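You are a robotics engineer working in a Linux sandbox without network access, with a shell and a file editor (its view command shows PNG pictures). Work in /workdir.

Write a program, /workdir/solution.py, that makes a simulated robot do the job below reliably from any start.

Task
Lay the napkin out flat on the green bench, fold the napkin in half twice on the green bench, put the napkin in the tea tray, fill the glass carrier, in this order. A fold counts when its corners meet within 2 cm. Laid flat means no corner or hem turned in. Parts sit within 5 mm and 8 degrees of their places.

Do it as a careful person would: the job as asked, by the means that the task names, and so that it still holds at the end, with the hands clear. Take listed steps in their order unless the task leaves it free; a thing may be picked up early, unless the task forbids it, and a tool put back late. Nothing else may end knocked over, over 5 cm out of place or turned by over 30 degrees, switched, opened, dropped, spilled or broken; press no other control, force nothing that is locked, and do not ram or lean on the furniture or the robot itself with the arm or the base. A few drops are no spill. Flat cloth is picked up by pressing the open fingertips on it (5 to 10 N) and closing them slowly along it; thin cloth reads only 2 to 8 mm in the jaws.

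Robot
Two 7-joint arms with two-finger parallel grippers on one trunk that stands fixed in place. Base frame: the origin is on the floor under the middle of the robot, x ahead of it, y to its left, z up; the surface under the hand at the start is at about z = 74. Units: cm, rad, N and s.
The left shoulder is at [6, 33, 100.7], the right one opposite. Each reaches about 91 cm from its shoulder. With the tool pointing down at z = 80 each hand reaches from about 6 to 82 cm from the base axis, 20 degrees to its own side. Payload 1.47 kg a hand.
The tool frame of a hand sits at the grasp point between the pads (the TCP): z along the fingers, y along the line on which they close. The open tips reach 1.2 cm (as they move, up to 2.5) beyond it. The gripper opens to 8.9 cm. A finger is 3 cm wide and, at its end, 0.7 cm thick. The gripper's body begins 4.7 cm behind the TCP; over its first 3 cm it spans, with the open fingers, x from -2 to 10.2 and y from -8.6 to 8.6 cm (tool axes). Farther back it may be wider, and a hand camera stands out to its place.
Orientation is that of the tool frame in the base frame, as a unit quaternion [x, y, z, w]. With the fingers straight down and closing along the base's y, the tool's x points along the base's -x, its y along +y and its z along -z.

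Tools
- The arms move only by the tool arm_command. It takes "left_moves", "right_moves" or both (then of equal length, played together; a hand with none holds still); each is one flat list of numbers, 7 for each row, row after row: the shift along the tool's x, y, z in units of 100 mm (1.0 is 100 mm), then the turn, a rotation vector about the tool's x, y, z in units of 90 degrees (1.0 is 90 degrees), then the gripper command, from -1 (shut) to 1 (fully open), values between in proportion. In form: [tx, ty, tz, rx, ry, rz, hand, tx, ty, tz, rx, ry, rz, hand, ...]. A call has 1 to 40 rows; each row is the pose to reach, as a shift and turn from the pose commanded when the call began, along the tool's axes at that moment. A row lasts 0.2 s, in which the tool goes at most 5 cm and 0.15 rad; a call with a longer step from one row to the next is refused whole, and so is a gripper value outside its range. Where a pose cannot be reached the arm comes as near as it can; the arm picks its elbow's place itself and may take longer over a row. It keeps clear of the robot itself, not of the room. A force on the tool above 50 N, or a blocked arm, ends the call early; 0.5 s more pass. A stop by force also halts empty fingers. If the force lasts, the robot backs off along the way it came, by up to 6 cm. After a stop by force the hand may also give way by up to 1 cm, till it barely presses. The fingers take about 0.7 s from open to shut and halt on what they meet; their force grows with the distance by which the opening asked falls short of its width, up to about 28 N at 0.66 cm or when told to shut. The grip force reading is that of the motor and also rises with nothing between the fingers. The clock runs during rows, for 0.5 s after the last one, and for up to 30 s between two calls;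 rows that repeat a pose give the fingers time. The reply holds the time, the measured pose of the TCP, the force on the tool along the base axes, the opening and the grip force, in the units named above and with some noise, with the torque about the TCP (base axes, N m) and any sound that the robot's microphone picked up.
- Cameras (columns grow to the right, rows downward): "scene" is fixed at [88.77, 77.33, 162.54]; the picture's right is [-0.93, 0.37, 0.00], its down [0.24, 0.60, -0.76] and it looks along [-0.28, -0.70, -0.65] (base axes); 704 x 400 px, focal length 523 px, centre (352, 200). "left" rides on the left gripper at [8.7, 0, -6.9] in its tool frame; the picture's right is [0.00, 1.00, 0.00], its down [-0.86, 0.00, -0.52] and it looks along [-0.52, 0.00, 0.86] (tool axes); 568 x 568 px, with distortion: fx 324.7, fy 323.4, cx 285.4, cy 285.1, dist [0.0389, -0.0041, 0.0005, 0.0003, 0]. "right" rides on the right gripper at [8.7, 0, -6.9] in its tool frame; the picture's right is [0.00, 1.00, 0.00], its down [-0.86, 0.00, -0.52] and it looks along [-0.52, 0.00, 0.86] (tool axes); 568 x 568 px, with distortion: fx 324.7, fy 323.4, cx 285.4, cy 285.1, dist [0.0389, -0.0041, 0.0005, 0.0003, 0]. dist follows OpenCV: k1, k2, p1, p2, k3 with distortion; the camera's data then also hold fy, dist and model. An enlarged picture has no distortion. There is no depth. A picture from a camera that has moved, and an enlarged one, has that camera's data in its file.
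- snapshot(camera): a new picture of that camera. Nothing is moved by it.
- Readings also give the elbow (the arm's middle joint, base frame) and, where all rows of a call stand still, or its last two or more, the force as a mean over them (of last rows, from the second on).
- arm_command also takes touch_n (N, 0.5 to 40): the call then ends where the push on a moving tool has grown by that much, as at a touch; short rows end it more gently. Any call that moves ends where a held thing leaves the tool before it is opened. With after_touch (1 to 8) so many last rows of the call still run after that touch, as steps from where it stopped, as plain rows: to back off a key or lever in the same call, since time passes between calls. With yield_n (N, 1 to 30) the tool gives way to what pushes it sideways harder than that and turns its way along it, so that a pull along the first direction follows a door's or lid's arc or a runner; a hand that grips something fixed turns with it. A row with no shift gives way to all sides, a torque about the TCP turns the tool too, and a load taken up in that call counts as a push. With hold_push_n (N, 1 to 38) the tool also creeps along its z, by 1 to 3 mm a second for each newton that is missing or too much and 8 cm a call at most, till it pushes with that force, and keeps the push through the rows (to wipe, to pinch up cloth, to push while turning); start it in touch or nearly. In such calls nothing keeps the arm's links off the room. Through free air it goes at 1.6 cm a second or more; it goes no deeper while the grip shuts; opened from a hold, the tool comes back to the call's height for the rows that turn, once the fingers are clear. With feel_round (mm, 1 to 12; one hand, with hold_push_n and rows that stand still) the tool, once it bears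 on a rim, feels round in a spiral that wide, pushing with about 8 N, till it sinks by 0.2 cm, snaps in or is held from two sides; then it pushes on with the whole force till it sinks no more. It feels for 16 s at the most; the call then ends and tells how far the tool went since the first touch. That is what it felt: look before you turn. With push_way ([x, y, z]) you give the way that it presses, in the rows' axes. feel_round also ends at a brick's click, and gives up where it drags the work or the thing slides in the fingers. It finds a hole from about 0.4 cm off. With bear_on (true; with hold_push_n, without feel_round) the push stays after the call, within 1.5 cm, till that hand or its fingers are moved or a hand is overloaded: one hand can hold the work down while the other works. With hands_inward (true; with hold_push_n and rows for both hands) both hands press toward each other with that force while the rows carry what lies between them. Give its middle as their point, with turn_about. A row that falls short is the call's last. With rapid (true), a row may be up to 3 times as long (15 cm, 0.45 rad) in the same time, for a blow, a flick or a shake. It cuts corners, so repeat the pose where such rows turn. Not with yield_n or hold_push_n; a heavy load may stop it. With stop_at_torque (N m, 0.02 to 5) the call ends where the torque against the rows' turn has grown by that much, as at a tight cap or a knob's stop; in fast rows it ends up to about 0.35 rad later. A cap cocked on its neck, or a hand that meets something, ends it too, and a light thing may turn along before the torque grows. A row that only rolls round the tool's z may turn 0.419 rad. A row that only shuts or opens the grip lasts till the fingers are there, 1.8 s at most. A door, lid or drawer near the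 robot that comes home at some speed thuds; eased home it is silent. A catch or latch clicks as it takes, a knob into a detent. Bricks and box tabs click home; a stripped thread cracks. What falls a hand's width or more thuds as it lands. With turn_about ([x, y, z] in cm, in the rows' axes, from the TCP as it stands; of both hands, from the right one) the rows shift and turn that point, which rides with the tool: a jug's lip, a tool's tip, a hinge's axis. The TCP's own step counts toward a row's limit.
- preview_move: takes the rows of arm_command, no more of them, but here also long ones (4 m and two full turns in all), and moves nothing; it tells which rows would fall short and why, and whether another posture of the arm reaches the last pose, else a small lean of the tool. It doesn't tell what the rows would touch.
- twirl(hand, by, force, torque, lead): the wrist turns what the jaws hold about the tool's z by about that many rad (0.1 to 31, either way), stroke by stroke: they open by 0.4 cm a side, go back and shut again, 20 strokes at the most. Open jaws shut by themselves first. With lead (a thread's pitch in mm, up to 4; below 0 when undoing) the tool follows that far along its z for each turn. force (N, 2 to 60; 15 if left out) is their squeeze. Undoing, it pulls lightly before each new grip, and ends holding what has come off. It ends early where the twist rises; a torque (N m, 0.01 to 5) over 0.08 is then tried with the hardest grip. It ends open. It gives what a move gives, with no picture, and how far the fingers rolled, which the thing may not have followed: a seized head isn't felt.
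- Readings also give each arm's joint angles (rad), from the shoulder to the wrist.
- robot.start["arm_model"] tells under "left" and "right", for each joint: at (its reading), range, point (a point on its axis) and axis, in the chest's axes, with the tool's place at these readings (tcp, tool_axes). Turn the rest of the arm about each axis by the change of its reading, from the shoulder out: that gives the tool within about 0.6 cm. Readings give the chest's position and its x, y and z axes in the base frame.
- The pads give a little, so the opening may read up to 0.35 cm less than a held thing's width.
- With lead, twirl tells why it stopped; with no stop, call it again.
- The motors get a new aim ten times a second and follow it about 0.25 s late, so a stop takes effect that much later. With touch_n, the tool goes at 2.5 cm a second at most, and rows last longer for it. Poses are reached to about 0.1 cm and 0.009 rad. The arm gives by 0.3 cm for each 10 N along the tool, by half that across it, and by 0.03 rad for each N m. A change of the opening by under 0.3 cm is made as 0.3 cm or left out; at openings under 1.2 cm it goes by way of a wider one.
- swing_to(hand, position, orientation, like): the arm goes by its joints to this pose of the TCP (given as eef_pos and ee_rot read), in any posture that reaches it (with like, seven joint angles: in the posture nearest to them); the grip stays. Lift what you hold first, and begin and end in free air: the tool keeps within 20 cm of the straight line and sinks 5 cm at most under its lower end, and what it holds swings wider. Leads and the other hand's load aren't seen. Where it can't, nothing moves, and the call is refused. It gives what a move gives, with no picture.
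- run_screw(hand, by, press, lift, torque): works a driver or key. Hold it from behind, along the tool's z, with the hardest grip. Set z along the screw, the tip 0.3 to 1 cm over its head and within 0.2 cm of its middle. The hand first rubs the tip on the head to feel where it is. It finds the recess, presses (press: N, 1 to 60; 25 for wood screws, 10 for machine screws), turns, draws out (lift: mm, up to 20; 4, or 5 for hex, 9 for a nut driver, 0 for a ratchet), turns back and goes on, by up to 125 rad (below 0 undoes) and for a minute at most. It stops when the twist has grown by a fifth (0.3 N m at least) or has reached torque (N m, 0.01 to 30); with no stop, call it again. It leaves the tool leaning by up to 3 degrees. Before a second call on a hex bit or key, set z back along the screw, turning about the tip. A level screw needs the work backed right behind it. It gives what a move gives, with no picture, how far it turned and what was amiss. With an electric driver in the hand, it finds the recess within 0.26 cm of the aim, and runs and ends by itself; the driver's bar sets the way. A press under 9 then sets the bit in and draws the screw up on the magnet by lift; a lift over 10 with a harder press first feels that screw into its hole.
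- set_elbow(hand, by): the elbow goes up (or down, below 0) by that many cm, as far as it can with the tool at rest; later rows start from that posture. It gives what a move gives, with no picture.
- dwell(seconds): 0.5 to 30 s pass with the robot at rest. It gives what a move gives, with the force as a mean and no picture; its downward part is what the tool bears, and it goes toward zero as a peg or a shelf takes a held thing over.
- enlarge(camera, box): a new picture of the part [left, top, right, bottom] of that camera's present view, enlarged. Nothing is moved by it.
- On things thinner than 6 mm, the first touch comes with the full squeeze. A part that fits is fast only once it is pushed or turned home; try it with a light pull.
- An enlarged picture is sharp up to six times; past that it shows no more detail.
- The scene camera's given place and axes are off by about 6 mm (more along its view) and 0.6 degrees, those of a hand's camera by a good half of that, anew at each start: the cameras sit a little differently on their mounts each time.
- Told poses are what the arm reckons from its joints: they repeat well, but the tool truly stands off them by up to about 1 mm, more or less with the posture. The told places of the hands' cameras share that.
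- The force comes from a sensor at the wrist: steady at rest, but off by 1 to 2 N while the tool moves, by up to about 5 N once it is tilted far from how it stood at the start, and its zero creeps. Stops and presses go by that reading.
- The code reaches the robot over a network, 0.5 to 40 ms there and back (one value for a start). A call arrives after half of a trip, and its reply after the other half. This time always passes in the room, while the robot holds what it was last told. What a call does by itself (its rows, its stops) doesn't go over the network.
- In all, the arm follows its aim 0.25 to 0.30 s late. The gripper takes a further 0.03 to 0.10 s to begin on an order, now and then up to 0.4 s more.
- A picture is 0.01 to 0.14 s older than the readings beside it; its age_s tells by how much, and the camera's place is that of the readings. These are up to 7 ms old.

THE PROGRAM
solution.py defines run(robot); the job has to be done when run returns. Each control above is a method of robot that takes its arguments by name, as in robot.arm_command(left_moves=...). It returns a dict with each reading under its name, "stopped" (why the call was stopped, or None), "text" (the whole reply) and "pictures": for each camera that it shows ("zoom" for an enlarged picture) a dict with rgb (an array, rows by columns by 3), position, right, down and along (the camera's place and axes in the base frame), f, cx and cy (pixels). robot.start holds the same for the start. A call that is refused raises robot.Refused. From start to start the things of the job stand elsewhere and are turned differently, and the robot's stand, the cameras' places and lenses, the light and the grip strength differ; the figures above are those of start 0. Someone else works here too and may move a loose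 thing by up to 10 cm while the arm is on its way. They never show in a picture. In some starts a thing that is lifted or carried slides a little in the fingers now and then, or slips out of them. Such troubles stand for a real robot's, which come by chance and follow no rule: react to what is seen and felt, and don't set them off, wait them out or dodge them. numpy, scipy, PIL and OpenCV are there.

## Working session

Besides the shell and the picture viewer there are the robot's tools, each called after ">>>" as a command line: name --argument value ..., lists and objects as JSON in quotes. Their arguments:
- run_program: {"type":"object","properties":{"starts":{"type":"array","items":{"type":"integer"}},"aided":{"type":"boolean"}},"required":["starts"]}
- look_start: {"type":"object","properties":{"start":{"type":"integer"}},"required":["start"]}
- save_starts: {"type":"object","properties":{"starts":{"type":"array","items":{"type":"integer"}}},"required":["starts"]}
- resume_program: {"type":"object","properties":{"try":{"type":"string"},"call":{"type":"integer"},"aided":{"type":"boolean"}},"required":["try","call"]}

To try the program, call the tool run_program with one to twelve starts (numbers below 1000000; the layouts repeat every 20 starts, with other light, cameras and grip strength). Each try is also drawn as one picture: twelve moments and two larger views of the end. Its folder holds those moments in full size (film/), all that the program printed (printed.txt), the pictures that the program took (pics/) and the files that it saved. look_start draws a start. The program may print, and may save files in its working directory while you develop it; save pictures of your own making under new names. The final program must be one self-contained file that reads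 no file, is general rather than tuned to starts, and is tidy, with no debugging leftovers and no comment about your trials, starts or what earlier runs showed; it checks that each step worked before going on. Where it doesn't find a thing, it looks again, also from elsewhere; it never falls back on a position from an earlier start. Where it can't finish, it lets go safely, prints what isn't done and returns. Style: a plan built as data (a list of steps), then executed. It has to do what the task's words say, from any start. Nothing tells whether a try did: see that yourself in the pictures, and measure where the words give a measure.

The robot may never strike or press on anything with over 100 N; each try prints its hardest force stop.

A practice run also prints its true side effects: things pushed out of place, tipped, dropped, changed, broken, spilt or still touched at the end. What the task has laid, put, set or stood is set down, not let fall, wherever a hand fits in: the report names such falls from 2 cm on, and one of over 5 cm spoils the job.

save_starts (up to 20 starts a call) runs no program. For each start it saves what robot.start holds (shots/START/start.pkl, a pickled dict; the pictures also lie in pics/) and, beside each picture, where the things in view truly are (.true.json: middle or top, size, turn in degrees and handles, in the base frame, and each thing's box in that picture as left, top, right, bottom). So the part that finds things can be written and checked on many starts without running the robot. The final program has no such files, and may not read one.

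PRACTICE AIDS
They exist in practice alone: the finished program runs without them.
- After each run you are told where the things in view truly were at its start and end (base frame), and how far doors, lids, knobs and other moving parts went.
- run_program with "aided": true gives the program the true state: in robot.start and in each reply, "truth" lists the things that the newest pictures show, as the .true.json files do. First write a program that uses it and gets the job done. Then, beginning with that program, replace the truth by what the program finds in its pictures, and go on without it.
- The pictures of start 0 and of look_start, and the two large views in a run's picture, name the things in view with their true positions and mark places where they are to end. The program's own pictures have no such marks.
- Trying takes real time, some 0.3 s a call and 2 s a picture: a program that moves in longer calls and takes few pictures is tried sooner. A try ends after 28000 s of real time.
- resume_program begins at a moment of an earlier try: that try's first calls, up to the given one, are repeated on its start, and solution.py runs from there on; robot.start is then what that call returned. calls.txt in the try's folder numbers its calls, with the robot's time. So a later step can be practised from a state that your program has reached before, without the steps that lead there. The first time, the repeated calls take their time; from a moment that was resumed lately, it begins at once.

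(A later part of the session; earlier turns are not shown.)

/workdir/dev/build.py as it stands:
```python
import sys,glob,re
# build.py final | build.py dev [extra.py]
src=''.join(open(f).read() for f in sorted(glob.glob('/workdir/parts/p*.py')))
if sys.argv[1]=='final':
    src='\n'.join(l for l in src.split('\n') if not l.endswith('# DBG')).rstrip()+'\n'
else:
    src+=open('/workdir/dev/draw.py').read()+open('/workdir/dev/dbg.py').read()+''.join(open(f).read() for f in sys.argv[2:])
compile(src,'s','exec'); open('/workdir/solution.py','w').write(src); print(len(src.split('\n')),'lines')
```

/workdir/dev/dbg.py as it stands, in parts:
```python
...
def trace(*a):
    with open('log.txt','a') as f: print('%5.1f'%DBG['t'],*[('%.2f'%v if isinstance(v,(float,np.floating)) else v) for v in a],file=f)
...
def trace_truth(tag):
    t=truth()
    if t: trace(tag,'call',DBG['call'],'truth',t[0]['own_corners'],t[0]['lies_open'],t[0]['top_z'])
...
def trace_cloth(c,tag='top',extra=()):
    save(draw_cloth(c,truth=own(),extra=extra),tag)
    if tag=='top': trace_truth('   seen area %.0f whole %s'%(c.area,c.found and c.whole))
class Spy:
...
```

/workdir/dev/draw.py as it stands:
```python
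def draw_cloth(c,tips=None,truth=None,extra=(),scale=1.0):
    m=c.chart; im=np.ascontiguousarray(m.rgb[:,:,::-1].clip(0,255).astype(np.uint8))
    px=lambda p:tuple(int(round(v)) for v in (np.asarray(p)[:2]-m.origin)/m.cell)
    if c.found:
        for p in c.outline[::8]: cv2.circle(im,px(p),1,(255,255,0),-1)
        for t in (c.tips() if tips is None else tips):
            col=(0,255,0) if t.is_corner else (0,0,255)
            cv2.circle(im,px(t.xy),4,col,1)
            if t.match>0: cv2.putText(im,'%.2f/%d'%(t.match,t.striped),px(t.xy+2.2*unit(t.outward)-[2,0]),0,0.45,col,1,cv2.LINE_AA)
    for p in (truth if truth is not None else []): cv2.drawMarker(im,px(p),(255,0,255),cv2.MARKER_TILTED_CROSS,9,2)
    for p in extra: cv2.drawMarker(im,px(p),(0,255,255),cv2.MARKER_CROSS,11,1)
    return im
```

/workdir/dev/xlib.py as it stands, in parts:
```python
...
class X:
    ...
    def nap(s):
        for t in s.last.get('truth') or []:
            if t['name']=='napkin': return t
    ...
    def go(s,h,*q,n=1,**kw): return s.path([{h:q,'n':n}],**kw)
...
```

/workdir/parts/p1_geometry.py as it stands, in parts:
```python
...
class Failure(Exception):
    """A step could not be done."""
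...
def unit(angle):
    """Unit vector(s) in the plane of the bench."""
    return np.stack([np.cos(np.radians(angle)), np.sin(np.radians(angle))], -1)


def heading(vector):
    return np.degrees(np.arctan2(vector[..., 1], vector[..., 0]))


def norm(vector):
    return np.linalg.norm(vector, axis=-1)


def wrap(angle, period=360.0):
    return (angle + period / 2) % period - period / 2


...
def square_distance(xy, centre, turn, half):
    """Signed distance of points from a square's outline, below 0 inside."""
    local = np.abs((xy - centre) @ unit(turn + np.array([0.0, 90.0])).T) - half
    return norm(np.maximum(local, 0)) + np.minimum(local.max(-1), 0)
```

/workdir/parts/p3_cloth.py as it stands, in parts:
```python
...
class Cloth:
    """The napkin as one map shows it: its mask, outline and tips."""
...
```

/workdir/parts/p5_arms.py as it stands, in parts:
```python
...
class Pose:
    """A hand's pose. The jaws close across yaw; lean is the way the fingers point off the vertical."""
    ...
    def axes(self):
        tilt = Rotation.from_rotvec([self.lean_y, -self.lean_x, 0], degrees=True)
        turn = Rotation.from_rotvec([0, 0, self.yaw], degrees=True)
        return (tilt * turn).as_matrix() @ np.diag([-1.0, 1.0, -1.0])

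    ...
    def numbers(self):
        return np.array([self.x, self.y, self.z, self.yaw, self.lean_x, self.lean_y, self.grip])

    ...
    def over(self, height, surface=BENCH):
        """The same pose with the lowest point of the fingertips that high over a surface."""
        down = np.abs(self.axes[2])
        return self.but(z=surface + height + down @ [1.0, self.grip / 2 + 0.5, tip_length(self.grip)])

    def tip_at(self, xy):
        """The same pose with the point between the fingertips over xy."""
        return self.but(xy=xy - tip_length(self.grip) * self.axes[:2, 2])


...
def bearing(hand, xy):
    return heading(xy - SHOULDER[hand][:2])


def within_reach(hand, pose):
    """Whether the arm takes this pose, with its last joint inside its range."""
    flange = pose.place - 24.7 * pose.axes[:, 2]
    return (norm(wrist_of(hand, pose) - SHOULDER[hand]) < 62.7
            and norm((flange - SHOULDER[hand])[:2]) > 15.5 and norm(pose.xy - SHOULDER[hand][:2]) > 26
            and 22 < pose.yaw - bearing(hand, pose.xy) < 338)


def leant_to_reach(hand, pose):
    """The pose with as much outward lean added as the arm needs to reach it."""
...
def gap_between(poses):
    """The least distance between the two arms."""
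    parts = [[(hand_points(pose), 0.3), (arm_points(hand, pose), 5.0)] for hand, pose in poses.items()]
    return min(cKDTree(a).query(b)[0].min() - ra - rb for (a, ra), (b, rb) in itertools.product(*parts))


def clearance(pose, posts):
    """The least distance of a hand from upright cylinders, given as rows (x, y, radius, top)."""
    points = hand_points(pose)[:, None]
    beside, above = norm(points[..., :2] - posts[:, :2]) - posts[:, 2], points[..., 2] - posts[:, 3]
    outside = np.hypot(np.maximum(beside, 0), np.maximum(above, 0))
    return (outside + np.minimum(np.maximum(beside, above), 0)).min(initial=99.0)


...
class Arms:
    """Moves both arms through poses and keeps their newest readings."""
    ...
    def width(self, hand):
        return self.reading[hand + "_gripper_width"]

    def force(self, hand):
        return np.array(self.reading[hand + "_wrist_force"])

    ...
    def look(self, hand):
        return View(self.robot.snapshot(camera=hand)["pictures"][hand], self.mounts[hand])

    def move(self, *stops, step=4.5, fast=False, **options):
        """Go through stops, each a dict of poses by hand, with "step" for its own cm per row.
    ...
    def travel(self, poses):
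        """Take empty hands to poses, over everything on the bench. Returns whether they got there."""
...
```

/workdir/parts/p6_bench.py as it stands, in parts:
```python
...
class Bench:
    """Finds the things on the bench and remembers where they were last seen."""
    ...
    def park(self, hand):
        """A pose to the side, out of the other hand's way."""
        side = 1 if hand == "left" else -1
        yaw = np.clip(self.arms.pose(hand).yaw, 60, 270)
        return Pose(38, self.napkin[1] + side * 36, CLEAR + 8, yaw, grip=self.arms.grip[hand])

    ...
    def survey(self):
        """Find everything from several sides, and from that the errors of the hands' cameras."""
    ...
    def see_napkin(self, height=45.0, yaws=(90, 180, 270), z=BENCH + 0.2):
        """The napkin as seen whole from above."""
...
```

```bash
cd /workdir && cat > parts/p7_pinch.py <<'EOF'
# ---------------------------------------------------------------- pinching cloth
PINCH = 3.3         # opening with which the fingertips are set on the cloth


@dataclass
class Hold:
    """How a hand takes a tip of the napkin."""
    tip: Tip
    pose: Pose
    side: int       # the outer finger lies at the heading yaw + 90 * side
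    cost: float

    def outward(self, pose):
        return unit(pose.yaw + 90 * self.side)


class Fingers:
    """Pinches the napkin with one finger on the cloth and one on the bench, and lets it go."""

    def __init__(self, arms, bench):
        self.arms, self.bench = arms, bench

    def options(self, hand, tip, outward, leeway):
        """The best ways for a hand to pinch a tip, with the jaws closing about along outward."""
        posts, rough = self.bench.posts(), []
        for turn, side, lean in itertools.product(range(-leeway, leeway + 1, 15), (1, -1),
                                                  (0, 10, -10, 20, -20, 30, -30, 40, -40)):
            way = outward + turn
            yaw = bearing(hand, tip.xy) + (way - 90 * side - bearing(hand, tip.xy)) % 360
            pose = Pose(0, 0, 0, yaw, *(lean * unit(yaw)), PINCH).over(0)
            pose = pose.tip_at(tip.xy - 1.6 * unit(tip.outward) + 0.15 * unit(way))
            if within_reach(hand, pose) and within_reach(hand, pose.but(z=pose.z + 6)):
                cost = abs(turn) / 30 + abs(lean) / 25 + abs(yaw - self.arms.pose(hand).yaw) / 300
                rough.append(Hold(tip, pose, side, cost))
        holds = []
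        for hold in sorted(rough, key=lambda hold: hold.cost)[:40]:
            room = clearance(hold.pose, posts)
            if room > 0.3:
                holds.append(replace(hold, cost=hold.cost + 2 * max(0.0, 1.2 - room)))
        return sorted(holds, key=lambda hold: hold.cost)[:8]

    def choose(self, options):
        """The best holds, one from each hand's options, that keep the arms apart; or None."""
        for holds in sorted(itertools.product(*options.values()), key=lambda c: sum(h.cost for h in c)):
            holds = dict(zip(options, holds))
            if len(holds) == 1 or gap_between({hand: hold.pose for hand, hold in holds.items()}) > 2.5:
                return holds
        return None

    def aim(self, hand, hold):
        """The hold corrected by a close look, or None if the cloth is no longer there."""
        cloth = Cloth(Map(self.arms.look(hand), hold.tip.xy, 12, BENCH + 0.2, cell=0.06))
        trace_cloth(cloth, "aim", [hold.tip.xy])  # DBG
        if not cloth.found:
            return None
        places = [tip.xy for tip in cloth.tips() if norm(tip.xy - hold.tip.xy) < 1.0]
        places = np.array(places) if places else cloth.outline
        shift = places[norm(places - hold.tip.xy).argmin()] - hold.tip.xy
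        trace("   aim", hand, shift)  # DBG
        if norm(shift) > 1.5:
            return None
        return replace(hold, tip=replace(hold.tip, xy=hold.tip.xy + shift),
                       pose=hold.pose.but(xy=hold.pose.xy + shift))

    def take(self, holds):
        """Pinch the cloth and lift it a little. Returns whether every hand holds it."""
        arms = self.arms
        above = {hand: hold.pose.over(5.5) for hand, hold in holds.items()}
        for hand in HANDS:
            if hand not in holds and gap_between({**above, hand: arms.pose(hand)}) < 12:
                above[hand] = self.bench.park(hand)
        if not arms.travel(above):
            return False
        for hand in holds:
            holds[hand] = self.aim(hand, holds[hand])
        if None in holds.values():
            return False
        poses = {hand: hold.pose for hand, hold in holds.items()}
        if arms.move({hand: pose.over(1.2) for hand, pose in poses.items()},
                     {**{hand: pose.over(-0.1) for hand, pose in poses.items()}, "step": 0.5}):
            return False
        for _ in range(3):
            pushes = {hand: arms.force(hand)[2] for hand in holds}
            trace("   press", pushes, [arms.pose(h).z for h in holds])  # DBG
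            if all(4.5 < push < 10 for push in pushes.values()):
                break
            arms.move({hand: arms.pose(hand).but(z=arms.pose(hand).z + PRESS(push))
                       for hand, push in pushes.items()})
        shut = {hand: arms.pose(hand).but(xy=hold.pose.xy - EXP["follow"] * PINCH * hold.outward(hold.pose),
                                          z=arms.pose(hand).z + EXP["bear"] * arms.force(hand)[2], grip=0.0)
                for hand, hold in holds.items()}
        arms.move({**shut, "rows": EXP["rows"]})
        trace("   shut", [(arms.width(h), arms.force(h), arms.pose(h).z) for h in holds])  # DBG
        stopped = arms.move({hand: pose.over(0.3) for hand, pose in shut.items()},
                            {hand: pose.over(2.5) for hand, pose in shut.items()}, step=1.5)
        trace("   lifted", [arms.width(h) for h in holds])  # DBG
        return not stopped and self.holding(holds)

    def holding(self, holds):
        return all(self.arms.width(hand) > 0.07 for hand in holds)

    def let_go(self, holds):
        """Open a little and draw the fingers off the cloth, outward and up."""
        now = {hand: self.arms.pose(hand).but(grip=EXP["open"]) for hand in holds}
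        away = {hand: pose.but(xy=pose.xy + EXP["away"] * holds[hand].outward(pose), z=pose.z + EXP["rise"])
                for hand, pose in now.items()}
        self.arms.move({**now, "rows": 3}, {**away, "step": 0.8},
                       {hand: pose.but(z=pose.z + 5) for hand, pose in away.items()})

    def give_up(self, holds):
        """Lower whatever is still held to the bench and let it go."""
        held = [hand for hand in holds if self.arms.grip[hand] == 0 and self.arms.width(hand) > 0.07]
        if held:
            posts, low = self.bench.posts(), {}
            for hand in held:
                pose = self.arms.pose(hand)
                low[hand] = next((pose.over(height) for height in (1, 3, 6, 10, 15)
                                  if clearance(pose.over(height).but(grip=3), posts) > 1), pose)
            self.arms.move(low, step=3.0)
        self.arms.move({**{hand: self.arms.pose(hand).but(grip=3.0) for hand in holds}, "rows": 2})


EOF
cat > parts/p8_napkin.py <<'EOF'
# ---------------------------------------------------------------- laying the napkin out
class Napkin:
    """The steps that are done to the napkin."""

    def __init__(self, arms, bench):
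        self.arms, self.bench, self.fingers = arms, bench, Fingers(arms, bench)
        self.let_go_at = []         # corners where the hands last left them
        self.corners = None         # near left, near right, far right, far left

    def free_spot(self):
        """The centre and turn at which the flat napkin has most room and is well in reach."""
        posts = self.bench.posts()
        nearest = max(33.0, self.bench.front + 3.0) + NAPKIN / 2

        def merit(spot):
            room = (square_distance(posts[:, :2], spot[:2], spot[2], NAPKIN / 2) - posts[:, 2]).min()
            return min(room, 2 + 0.2 * (room - 2)) - 0.1 * (spot[0] - nearest) - 0.04 * abs(spot[2])

        spots = itertools.product(nearest + np.arange(0, 4, 1.5),
                                  np.arange(self.bench.tray[1] + 24, self.bench.tray[1] + 48, 0.25),
                                  range(-10, 11, 2))
        spot = max(map(np.array, spots), key=merit)
        return spot[:2], spot[2]

    def flat_corners(self, cloth):
        """The napkin's corners if it lies flat, with no corner or hem turned in; else None."""
        tips = sorted(cloth.tips(), key=lambda tip: -tip.match)[:4]
        if len(tips) < 4 or min(tip.match for tip in tips) < 0.85:
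            return None
        tips.sort(key=lambda tip: (heading(tip.xy - cloth.centre) - 90) % 360)
        corners = np.array([tip.xy for tip in tips])
        sides = norm(corners - np.roll(corners, 1, 0))
        skew = abs(norm(corners[0] - corners[2]) - norm(corners[1] - corners[3]))
        trace("   four corners", sides, "skew", skew, "area", cloth.area / NAPKIN ** 2, [round(t.match, 2) for t in tips])  # DBG
        flat = sides.min() > NAPKIN - 1.7 and skew < 3.5 and cloth.area > 0.95 * NAPKIN ** 2
        return tips if flat else None

    def pairs(self, cloth):
        """Pairs of tips to lift the napkin by, each with a price; a tip and None for one hand."""
        tips = cloth.tips()
        for left in self.let_go_at:
            tip = min(tips, key=lambda tip: norm(tip.xy - left.xy))
            if norm(tip.xy - left.xy) < 3.5 and not tip.is_corner and left.is_corner:
                tip.match, tip.striped = 0.79, left.striped
        corners = [tip for tip in tips if tip.is_corner]
        for a, b in itertools.combinations(corners, 2):
            if (a.striped + b.striped) % 2 == 1 and 14 < norm(a.xy - b.xy) < NAPKIN + 2.5:
                yield 12 * (2 - a.match - b.match), a, b
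        line = cloth.outline
        edges = [Tip(line[k], heading(line[(k + 15) % len(line)] - line[k - 15]) - 90)
                 for k in range(0, len(line), 30)]
        for a, b in itertools.product(corners, tips + edges):
            if EXP["least"] < norm(a.xy - b.xy) < 38 and not b.is_corner:
                yield 20 + abs(norm(a.xy - b.xy) - 32) / 2 - 3 * b.match, a, b
        for tip in tips:
            yield (40 - tip.match if tip.is_corner else 60 - norm(tip.xy - cloth.centre) / 3), tip, None

    def best_holds(self, cloth):
        spread_out = cloth.area > 0.8 * NAPKIN ** 2
        best, least = None, np.inf
        for price, a, b in sorted(self.pairs(cloth), key=lambda pair: pair[0]):
            for left, right in ((a, b), (b, a)):
                tips = {hand: tip for hand, tip in zip(HANDS, (left, right)) if tip is not None}
                across = heading(left.xy - right.xy) if len(tips) == 2 else 90.0
                cost = price + abs(wrap(across - 90)) / 60 + (right is None)
                if cost >= least or abs(wrap(across - 90)) > 125:
                    continue
                options = {}
                for hand, tip in tips.items():
                    outward = tip.outward
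                    if spread_out and tip.hems and len(tips) == 2:      # close along a side hem
                        outward = min(tip.hems, key=lambda hem: abs(wrap(hem - across - 90, 180))) + 180
                    options[hand] = self.fingers.options(hand, tip, outward, 15 if spread_out else 30)
                holds = self.fingers.choose(options)
                if holds and cost + sum(hold.cost for hold in holds.values()) < least:
                    best, least = holds, cost + sum(hold.cost for hold in holds.values())
        trace("holds", least, {h: (k.tip.xy, round(k.tip.match, 2), k.tip.striped, k.pose.numbers[3:6], k.side) for h, k in (best or {}).items()})  # DBG
        return best

    def lay_flat(self):
        """Lift the napkin by the best corners in sight and drag it down onto the bench, till it is flat."""
        for _ in range(EXP["tries"]):
            cloth = self.bench.see_napkin()
            self.corners = self.flat_corners(cloth)
            if self.corners is not None:
                return
            holds = self.best_holds(cloth)
            if holds is None:
                raise Failure("no part of the napkin is in reach")
            if not (self.fingers.take(holds) and self.lay(holds)):
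                self.fingers.give_up(holds)
        raise Failure("the napkin did not come to lie flat")

    def lay(self, holds):
        """Let the held napkin hang, draw it taut, and drag it down toward the robot."""
        arms, two = self.arms, len(holds) == 2
        centre, turn = self.free_spot()
        tips = [hold.tip for hold in holds.values()]
        square_on = two and all(tip.is_corner for tip in tips)
        end = centre - (NAPKIN / 2 - 1.5) * unit(turn)
        if not two:
            end, turn = end + 4 * unit(turn + 90), turn - 12
        drop = 31.0 if square_on else 35.0 if two else 44.0
        span = min(norm(tips[0].xy - tips[-1].xy), 24.0)
        yaws = {}
        for hand, hold in holds.items():        # the jaws close along the way of the drag
            choices = [yaw for yaw in (turn + 90, turn + 270) if hand == "right" or yaw < 180]
            flipped = {yaw: abs(wrap(yaw + 90 * hold.side - turn)) < 90 for yaw in choices}
            yaws[hand] = min(choices, key=lambda yaw: abs(yaw - hold.pose.yaw) + 40 * flipped[yaw])

        def poses(back, height, lean=EXP["lean"]):
            stop = {}
            for hand in holds:
                xy = end + back * unit(turn) + (span / 2 if hand == "left" else -span / 2) * unit(turn + 90)
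                pose = Pose(*xy, BENCH + height + 2.5, yaws[hand], *(lean * unit(turn)), 0.0)
                stop[hand] = leant_to_reach(hand, pose).over(height).tip_at(xy)
            return stop

        run = drop + (6 if two else 1)
        raised = {hand: arms.pose(hand).over(17) for hand in holds}
        if arms.move(raised, poses(run / 2, drop + 3), poses(run, drop + 3)) or not self.fingers.holding(holds):
            return False
        if two:
            span = 48.0
            stopped = arms.move(poses(run, drop + 3), step=1.0, touch_n=2.5)
            ends = [arms.pose(hand).place + 2.5 * arms.pose(hand).axes[:, 2] for hand in HANDS]
            span = min(norm(ends[0] - ends[1]) - EXP["slack"], 31.5)
            trace("   taut", norm(ends[0] - ends[1]), [arms.force(h) for h in HANDS], [arms.width(h) for h in HANDS])  # DBG
            trace_truth("   hung")  # DBG
            if not self.fingers.holding(holds):
                return False
        slope = [{**poses(2 + share * (run - 2), 1 + share * (drop + 1)), "step": 2.5} for share in (0.66, 0.33, 0)]
        stopped = arms.move({**poses(run, drop + 2), "rows": 2}, *slope, {**poses(0, EXP["height"]), "step": 1.0})
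        trace_truth("   laid")  # DBG
        if stopped or not self.fingers.holding(holds):
            return False
        self.let_go_at = [replace(hold.tip, xy=arms.pose(hand).xy) for hand, hold in holds.items()]
        for hand, hold in holds.items():
            hold.side = 1 if yaws[hand] < 180 else -1
        self.fingers.let_go(holds)
        self.bench.napkin = centre
        return True


EOF
cat > dev/x1.py <<'EOF'
import os
EXP=dict(follow=0.0,bear=0.0,rows=1,open=2.5,away=1.5,rise=1.5,lean=20,height=0.4,slack=0.6,least=24,tries=5)
def PRESS(push): return float(np.clip((push-7)*0.03,-0.2,0.4))
LAY={(52,-20,-53):0}
def variant(robot):
    import re
    m=re.search(r'start(\d+)',os.getcwd()); 
    return int(m.group(1)) if m else int(abs(robot.start['left_eef_pos'][0]*100))
def run(robot):
    v=variant(robot); robot=Spy(robot); trace(os.getcwd(),v)
    if v%2: EXP.update(follow=0.5,rows=5)
    if v%4>=2: EXP.update(least=17)
    if v%3==1: EXP.update(height=1.5,open=2.0)
    if v%3==2: EXP.update(lean=35,open=1.5,rise=1.0,away=2.5)
    trace(EXP)
    arms=Arms(robot); bench=Bench(arms); nap=Napkin(arms,bench)
    try:
        bench.survey(); trace('spot',nap.free_spot())
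        nap.lay_flat(); trace('FLAT')
    except Failure as e: trace('FAIL',e)
EOF
python3 dev/build.py dev dev/x1.py
```

```text
1065 lines
```

>>> run_program --starts '[0,1,2,3,6,7]' --aided true

```text
start 0: the program ran to its end; ended at 109 s after 102 calls; force stops 0; side effects: none; picture: runs/011_start0/film.png
truly, at the start (base frame, cm): napkin middle [52.0, -20.0, 76.1], its own corners [[53.4, -18.5, 74.1], [42.5, -25.2, 74.6], [46.4, -17.5, 75.2], [53.2, -22.6, 78.9]], 17% lying open; green bench top [69.8, -19.8, 74.0], turned -90.0 degrees; tea tray top [52.7, -52.9, 74.4], turned -117.0 degrees; glass carrier middle [59.7, 10.3, 80.7], turned -94.0 degrees; chai glass middle [37.0, 4.2, 78.0], turned -87.0 degrees; chai glass middle [38.1, 15.0, 78.0], turned -108.0 degrees; chai glass middle [46.2, 1.4, 78.0], turned -57.0 degrees; chai glass middle [46.2, 10.1, 78.0], turned -86.0 degrees; tea tray middle [52.7, -52.9, 75.1], turned -117.0 degrees
truly, at the end (base frame, cm): napkin middle [45.4, -22.1, 74.4], its own corners [[65.1, -9.6, 74.1], [32.9, -3.8, 75.2], [38.0, -27.0, 74.4], [55.8, -39.1, 74.1]], 73% lying open; green bench top [69.8, -19.8, 74.0], turned -90.0 degrees; tea tray top [52.7, -52.9, 74.4], turned -117.0 degrees; glass carrier middle [59.7, 10.3, 80.7], turned -94.0 degrees; chai glass middle [37.0, 4.2, 78.0], turned -87.0 degrees; chai glass middle [38.1, 15.0, 78.0], turned -108.0 degrees; chai glass middle [46.2, 1.4, 78.0], turned -57.0 degrees; chai glass middle [46.2, 10.1, 78.0], turned -86.0 degrees; tea tray middle [52.7, -52.9, 75.1], turned -117.0 degrees

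start 1: the program ran to its end; ended at 69 s after 44 calls; force stops 0; side effects: none; picture: runs/011_start1/film.png
truly, at the start (base frame, cm): napkin middle [52.0, -15.0, 76.1], its own corners [[53.4, -13.5, 74.1], [42.5, -20.2, 74.6], [46.4, -12.5, 75.2], [53.2, -17.6, 78.9]], 17% lying open; green bench top [69.8, -14.8, 74.0], turned -90.0 degrees; tea tray top [53.5, -45.5, 74.4], turned -85.0 degrees; glass carrier middle [61.2, 14.4, 80.7], turned -88.0 degrees; chai glass middle [36.7, 6.4, 78.0], turned -109.0 degrees; chai glass middle [37.9, 19.6, 78.0], turned -96.0 degrees; chai glass middle [45.9, 8.9, 78.0], turned -102.0 degrees; chai glass middle [48.3, 19.3, 78.0], turned -81.0 degrees; tea tray middle [53.5, -45.5, 75.1], turned -85.0 degrees
truly, at the end (base frame, cm): napkin middle [54.6, -13.9, 75.2], its own corners [[63.3, -12.0, 77.6], [33.0, -11.7, 74.1], [59.4, -24.0, 74.1], [69.2, -10.7, 74.1]], 47% lying open; green bench top [69.8, -14.8, 74.0], turned -90.0 degrees; tea tray top [53.5, -45.5, 74.4], turned -85.0 degrees; glass carrier middle [61.2, 14.4, 80.7], turned -88.0 degrees; chai glass middle [36.7, 6.4, 78.0], turned -109.0 degrees; chai glass middle [37.9, 19.6, 78.0], turned -96.0 degrees; chai glass middle [45.9, 8.9, 78.0], turned -102.0 degrees; chai glass middle [48.3, 19.3, 78.0], turned -81.0 degrees; tea tray middle [53.5, -45.5, 75.1], turned -85.0 degrees

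start 2: the program ran to its end; ended at 85 s after 90 calls; force stops 0; side effects: none; picture: runs/011_start2/film.png
truly, at the start (base frame, cm): napkin middle [47.0, -15.0, 76.1], its own corners [[48.4, -13.5, 74.1], [37.5, -20.2, 74.6], [41.4, -12.5, 75.2], [48.2, -17.6, 78.9]], 17% lying open; green bench top [64.8, -14.8, 74.0], turned -90.0 degrees; tea tray top [45.1, -46.6, 74.4], turned -67.0 degrees; glass carrier middle [56.8, 14.6, 80.7], turned -85.0 degrees; chai glass middle [32.3, 6.2, 78.0], turned -96.0 degrees; chai glass middle [34.0, 17.1, 78.0], turned -95.0 degrees; chai glass middle [43.5, 7.2, 78.0], turned -101.0 degrees; chai glass middle [43.8, 18.7, 78.0], turned -74.0 degrees; tea tray middle [45.1, -46.6, 75.1], turned -67.0 degrees
truly, at the end (base frame, cm): napkin middle [38.0, -8.7, 74.7], its own corners [[44.8, -8.8, 76.0], [34.6, -25.9, 74.0], [54.6, -9.2, 74.1], [34.2, -2.7, 74.4]], 40% lying open; green bench top [64.8, -14.8, 74.0], turned -90.0 degrees; tea tray top [45.1, -46.6, 74.4], turned -67.0 degrees; glass carrier middle [56.8, 14.6, 80.7], turned -85.0 degrees; chai glass middle [32.3, 6.2, 78.0], turned -96.0 degrees; chai glass middle [34.0, 17.1, 78.0], turned -95.0 degrees; chai glass middle [43.5, 7.2, 78.0], turned -101.0 degrees; chai glass middle [43.8, 18.7, 78.0], turned -74.0 degrees; tea tray middle [45.1, -46.6, 75.1], turned -67.0 degrees

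start 3: the program ran to its end; ended at 100 s after 71 calls; force stops 0; side effects: none; picture: runs/011_start3/film.png
truly, at the start (base frame, cm): napkin middle [42.0, -20.0, 76.1], its own corners [[43.4, -18.5, 74.1], [32.5, -25.2, 74.6], [36.4, -17.5, 75.2], [43.2, -22.6, 78.9]], 17% lying open; green bench top [59.8, -19.8, 74.0], turned -90.0 degrees; tea tray top [42.1, -53.7, 74.4], turned -85.0 degrees; glass carrier middle [51.9, 7.2, 80.7], turned -85.0 degrees; chai glass middle [28.6, 3.1, 78.0], turned -90.0 degrees; chai glass middle [27.9, 12.5, 78.0], turned -59.0 degrees; chai glass middle [36.8, 4.6, 78.0], turned -101.0 degrees; chai glass middle [39.4, 14.5, 78.0], turned -96.0 degrees; tea tray middle [42.1, -53.7, 75.1], turned -85.0 degrees
truly, at the end (base frame, cm): napkin middle [63.8, -26.5, 75.3], its own corners [[59.8, -25.0, 74.4], [64.8, -43.9, 74.8], [59.5, -24.6, 74.1], [68.8, -9.6, 74.7]], 27% lying open; green bench top [59.8, -19.8, 74.0], turned -90.0 degrees; glass carrier middle [51.9, 7.2, 80.7], turned -85.0 degrees; chai glass middle [28.6, 3.1, 78.0], turned -90.0 degrees; chai glass middle [27.9, 12.5, 78.0], turned -59.0 degrees; chai glass middle [36.8, 4.6, 78.0], turned -101.0 degrees; chai glass middle [39.4, 14.5, 78.0], turned -96.0 degrees; tea tray middle [42.1, -53.7, 75.1], turned -85.0 degrees

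start 6: the program ran to its end; ended at 82 s after 60 calls; force stops 0; side effects: none; picture: runs/011_start6/film.png
truly, at the start (base frame, cm): napkin middle [52.0, -30.0, 76.1], its own corners [[53.4, -28.5, 74.1], [42.5, -35.2, 74.6], [46.4, -27.5, 75.2], [53.2, -32.6, 78.9]], 17% lying open; green bench top [69.8, -29.8, 74.0], turned -90.0 degrees; tea tray top [49.8, -63.3, 74.4], turned -68.0 degrees; glass carrier middle [60.7, -3.4, 80.7], turned -80.0 degrees; chai glass middle [38.9, -6.8, 78.0], turned -82.0 degrees; chai glass middle [37.1, 1.6, 78.0], turned -79.0 degrees; chai glass middle [47.6, -5.1, 78.0], turned -92.0 degrees; chai glass middle [47.8, 4.2, 78.0], turned -98.0 degrees; tea tray middle [49.8, -63.3, 75.1], turned -68.0 degrees
truly, at the end (base frame, cm): napkin middle [37.1, -23.1, 75.0], its own corners [[44.4, -17.6, 74.1], [33.8, -41.4, 74.1], [50.1, -30.4, 74.1], [37.2, -14.5, 74.1]], 36% lying open; green bench top [69.8, -29.8, 74.0], turned -90.0 degrees; tea tray top [49.8, -63.3, 74.4], turned -68.0 degrees; glass carrier middle [60.7, -3.4, 80.7], turned -80.0 degrees; chai glass middle [38.9, -6.8, 78.0], turned -82.0 degrees; chai glass middle [37.1, 1.6, 78.0], turned -79.0 degrees; chai glass middle [47.6, -5.1, 78.0], turned -92.0 degrees; chai glass middle [47.8, 4.2, 78.0], turned -98.0 degrees; tea tray middle [49.8, -63.3, 75.1], turned -68.0 degrees

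start 7: the program ran to its end; ended at 156 s after 83 calls; force stops 0; side effects: none; picture: runs/011_start7/film.png
truly, at the start (base frame, cm): napkin middle [42.0, -30.0, 76.1], its own corners [[43.4, -28.6, 74.1], [32.5, -35.2, 74.6], [36.4, -27.6, 75.2], [43.2, -32.6, 78.9]], 17% lying open; green bench top [59.8, -29.8, 74.0], turned -90.0 degrees; tea tray top [42.1, -59.7, 74.4], turned -106.0 degrees; glass carrier middle [49.5, 2.2, 80.7], turned -99.0 degrees; chai glass middle [27.9, -7.4, 78.0], turned -107.0 degrees; chai glass middle [27.3, 3.4, 78.0], turned -85.0 degrees; chai glass middle [36.2, -7.3, 78.0], turned -96.0 degrees; chai glass middle [35.8, 3.0, 78.0], turned -87.0 degrees; tea tray middle [42.1, -59.7, 75.1], turned -106.0 degrees
truly, at the end (base frame, cm): napkin middle [53.3, -25.2, 75.3], its own corners [[38.6, -29.3, 75.4], [62.9, -31.4, 75.1], [68.7, -27.1, 74.6], [57.5, -26.3, 77.2]], 25% lying open; green bench top [59.8, -29.8, 74.0], turned -90.0 degrees; tea tray top [42.1, -59.7, 74.4], turned -106.0 degrees; glass carrier middle [49.5, 2.2, 80.7], turned -99.0 degrees; chai glass middle [27.9, -7.4, 78.0], turned -107.0 degrees; chai glass middle [27.3, 3.4, 78.0], turned -85.0 degrees; chai glass middle [36.2, -7.3, 78.0], turned -96.0 degrees; chai glass middle [35.8, 3.0, 78.0], turned -87.0 degrees; tea tray middle [42.1, -59.7, 75.1], turned -106.0 degrees
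```

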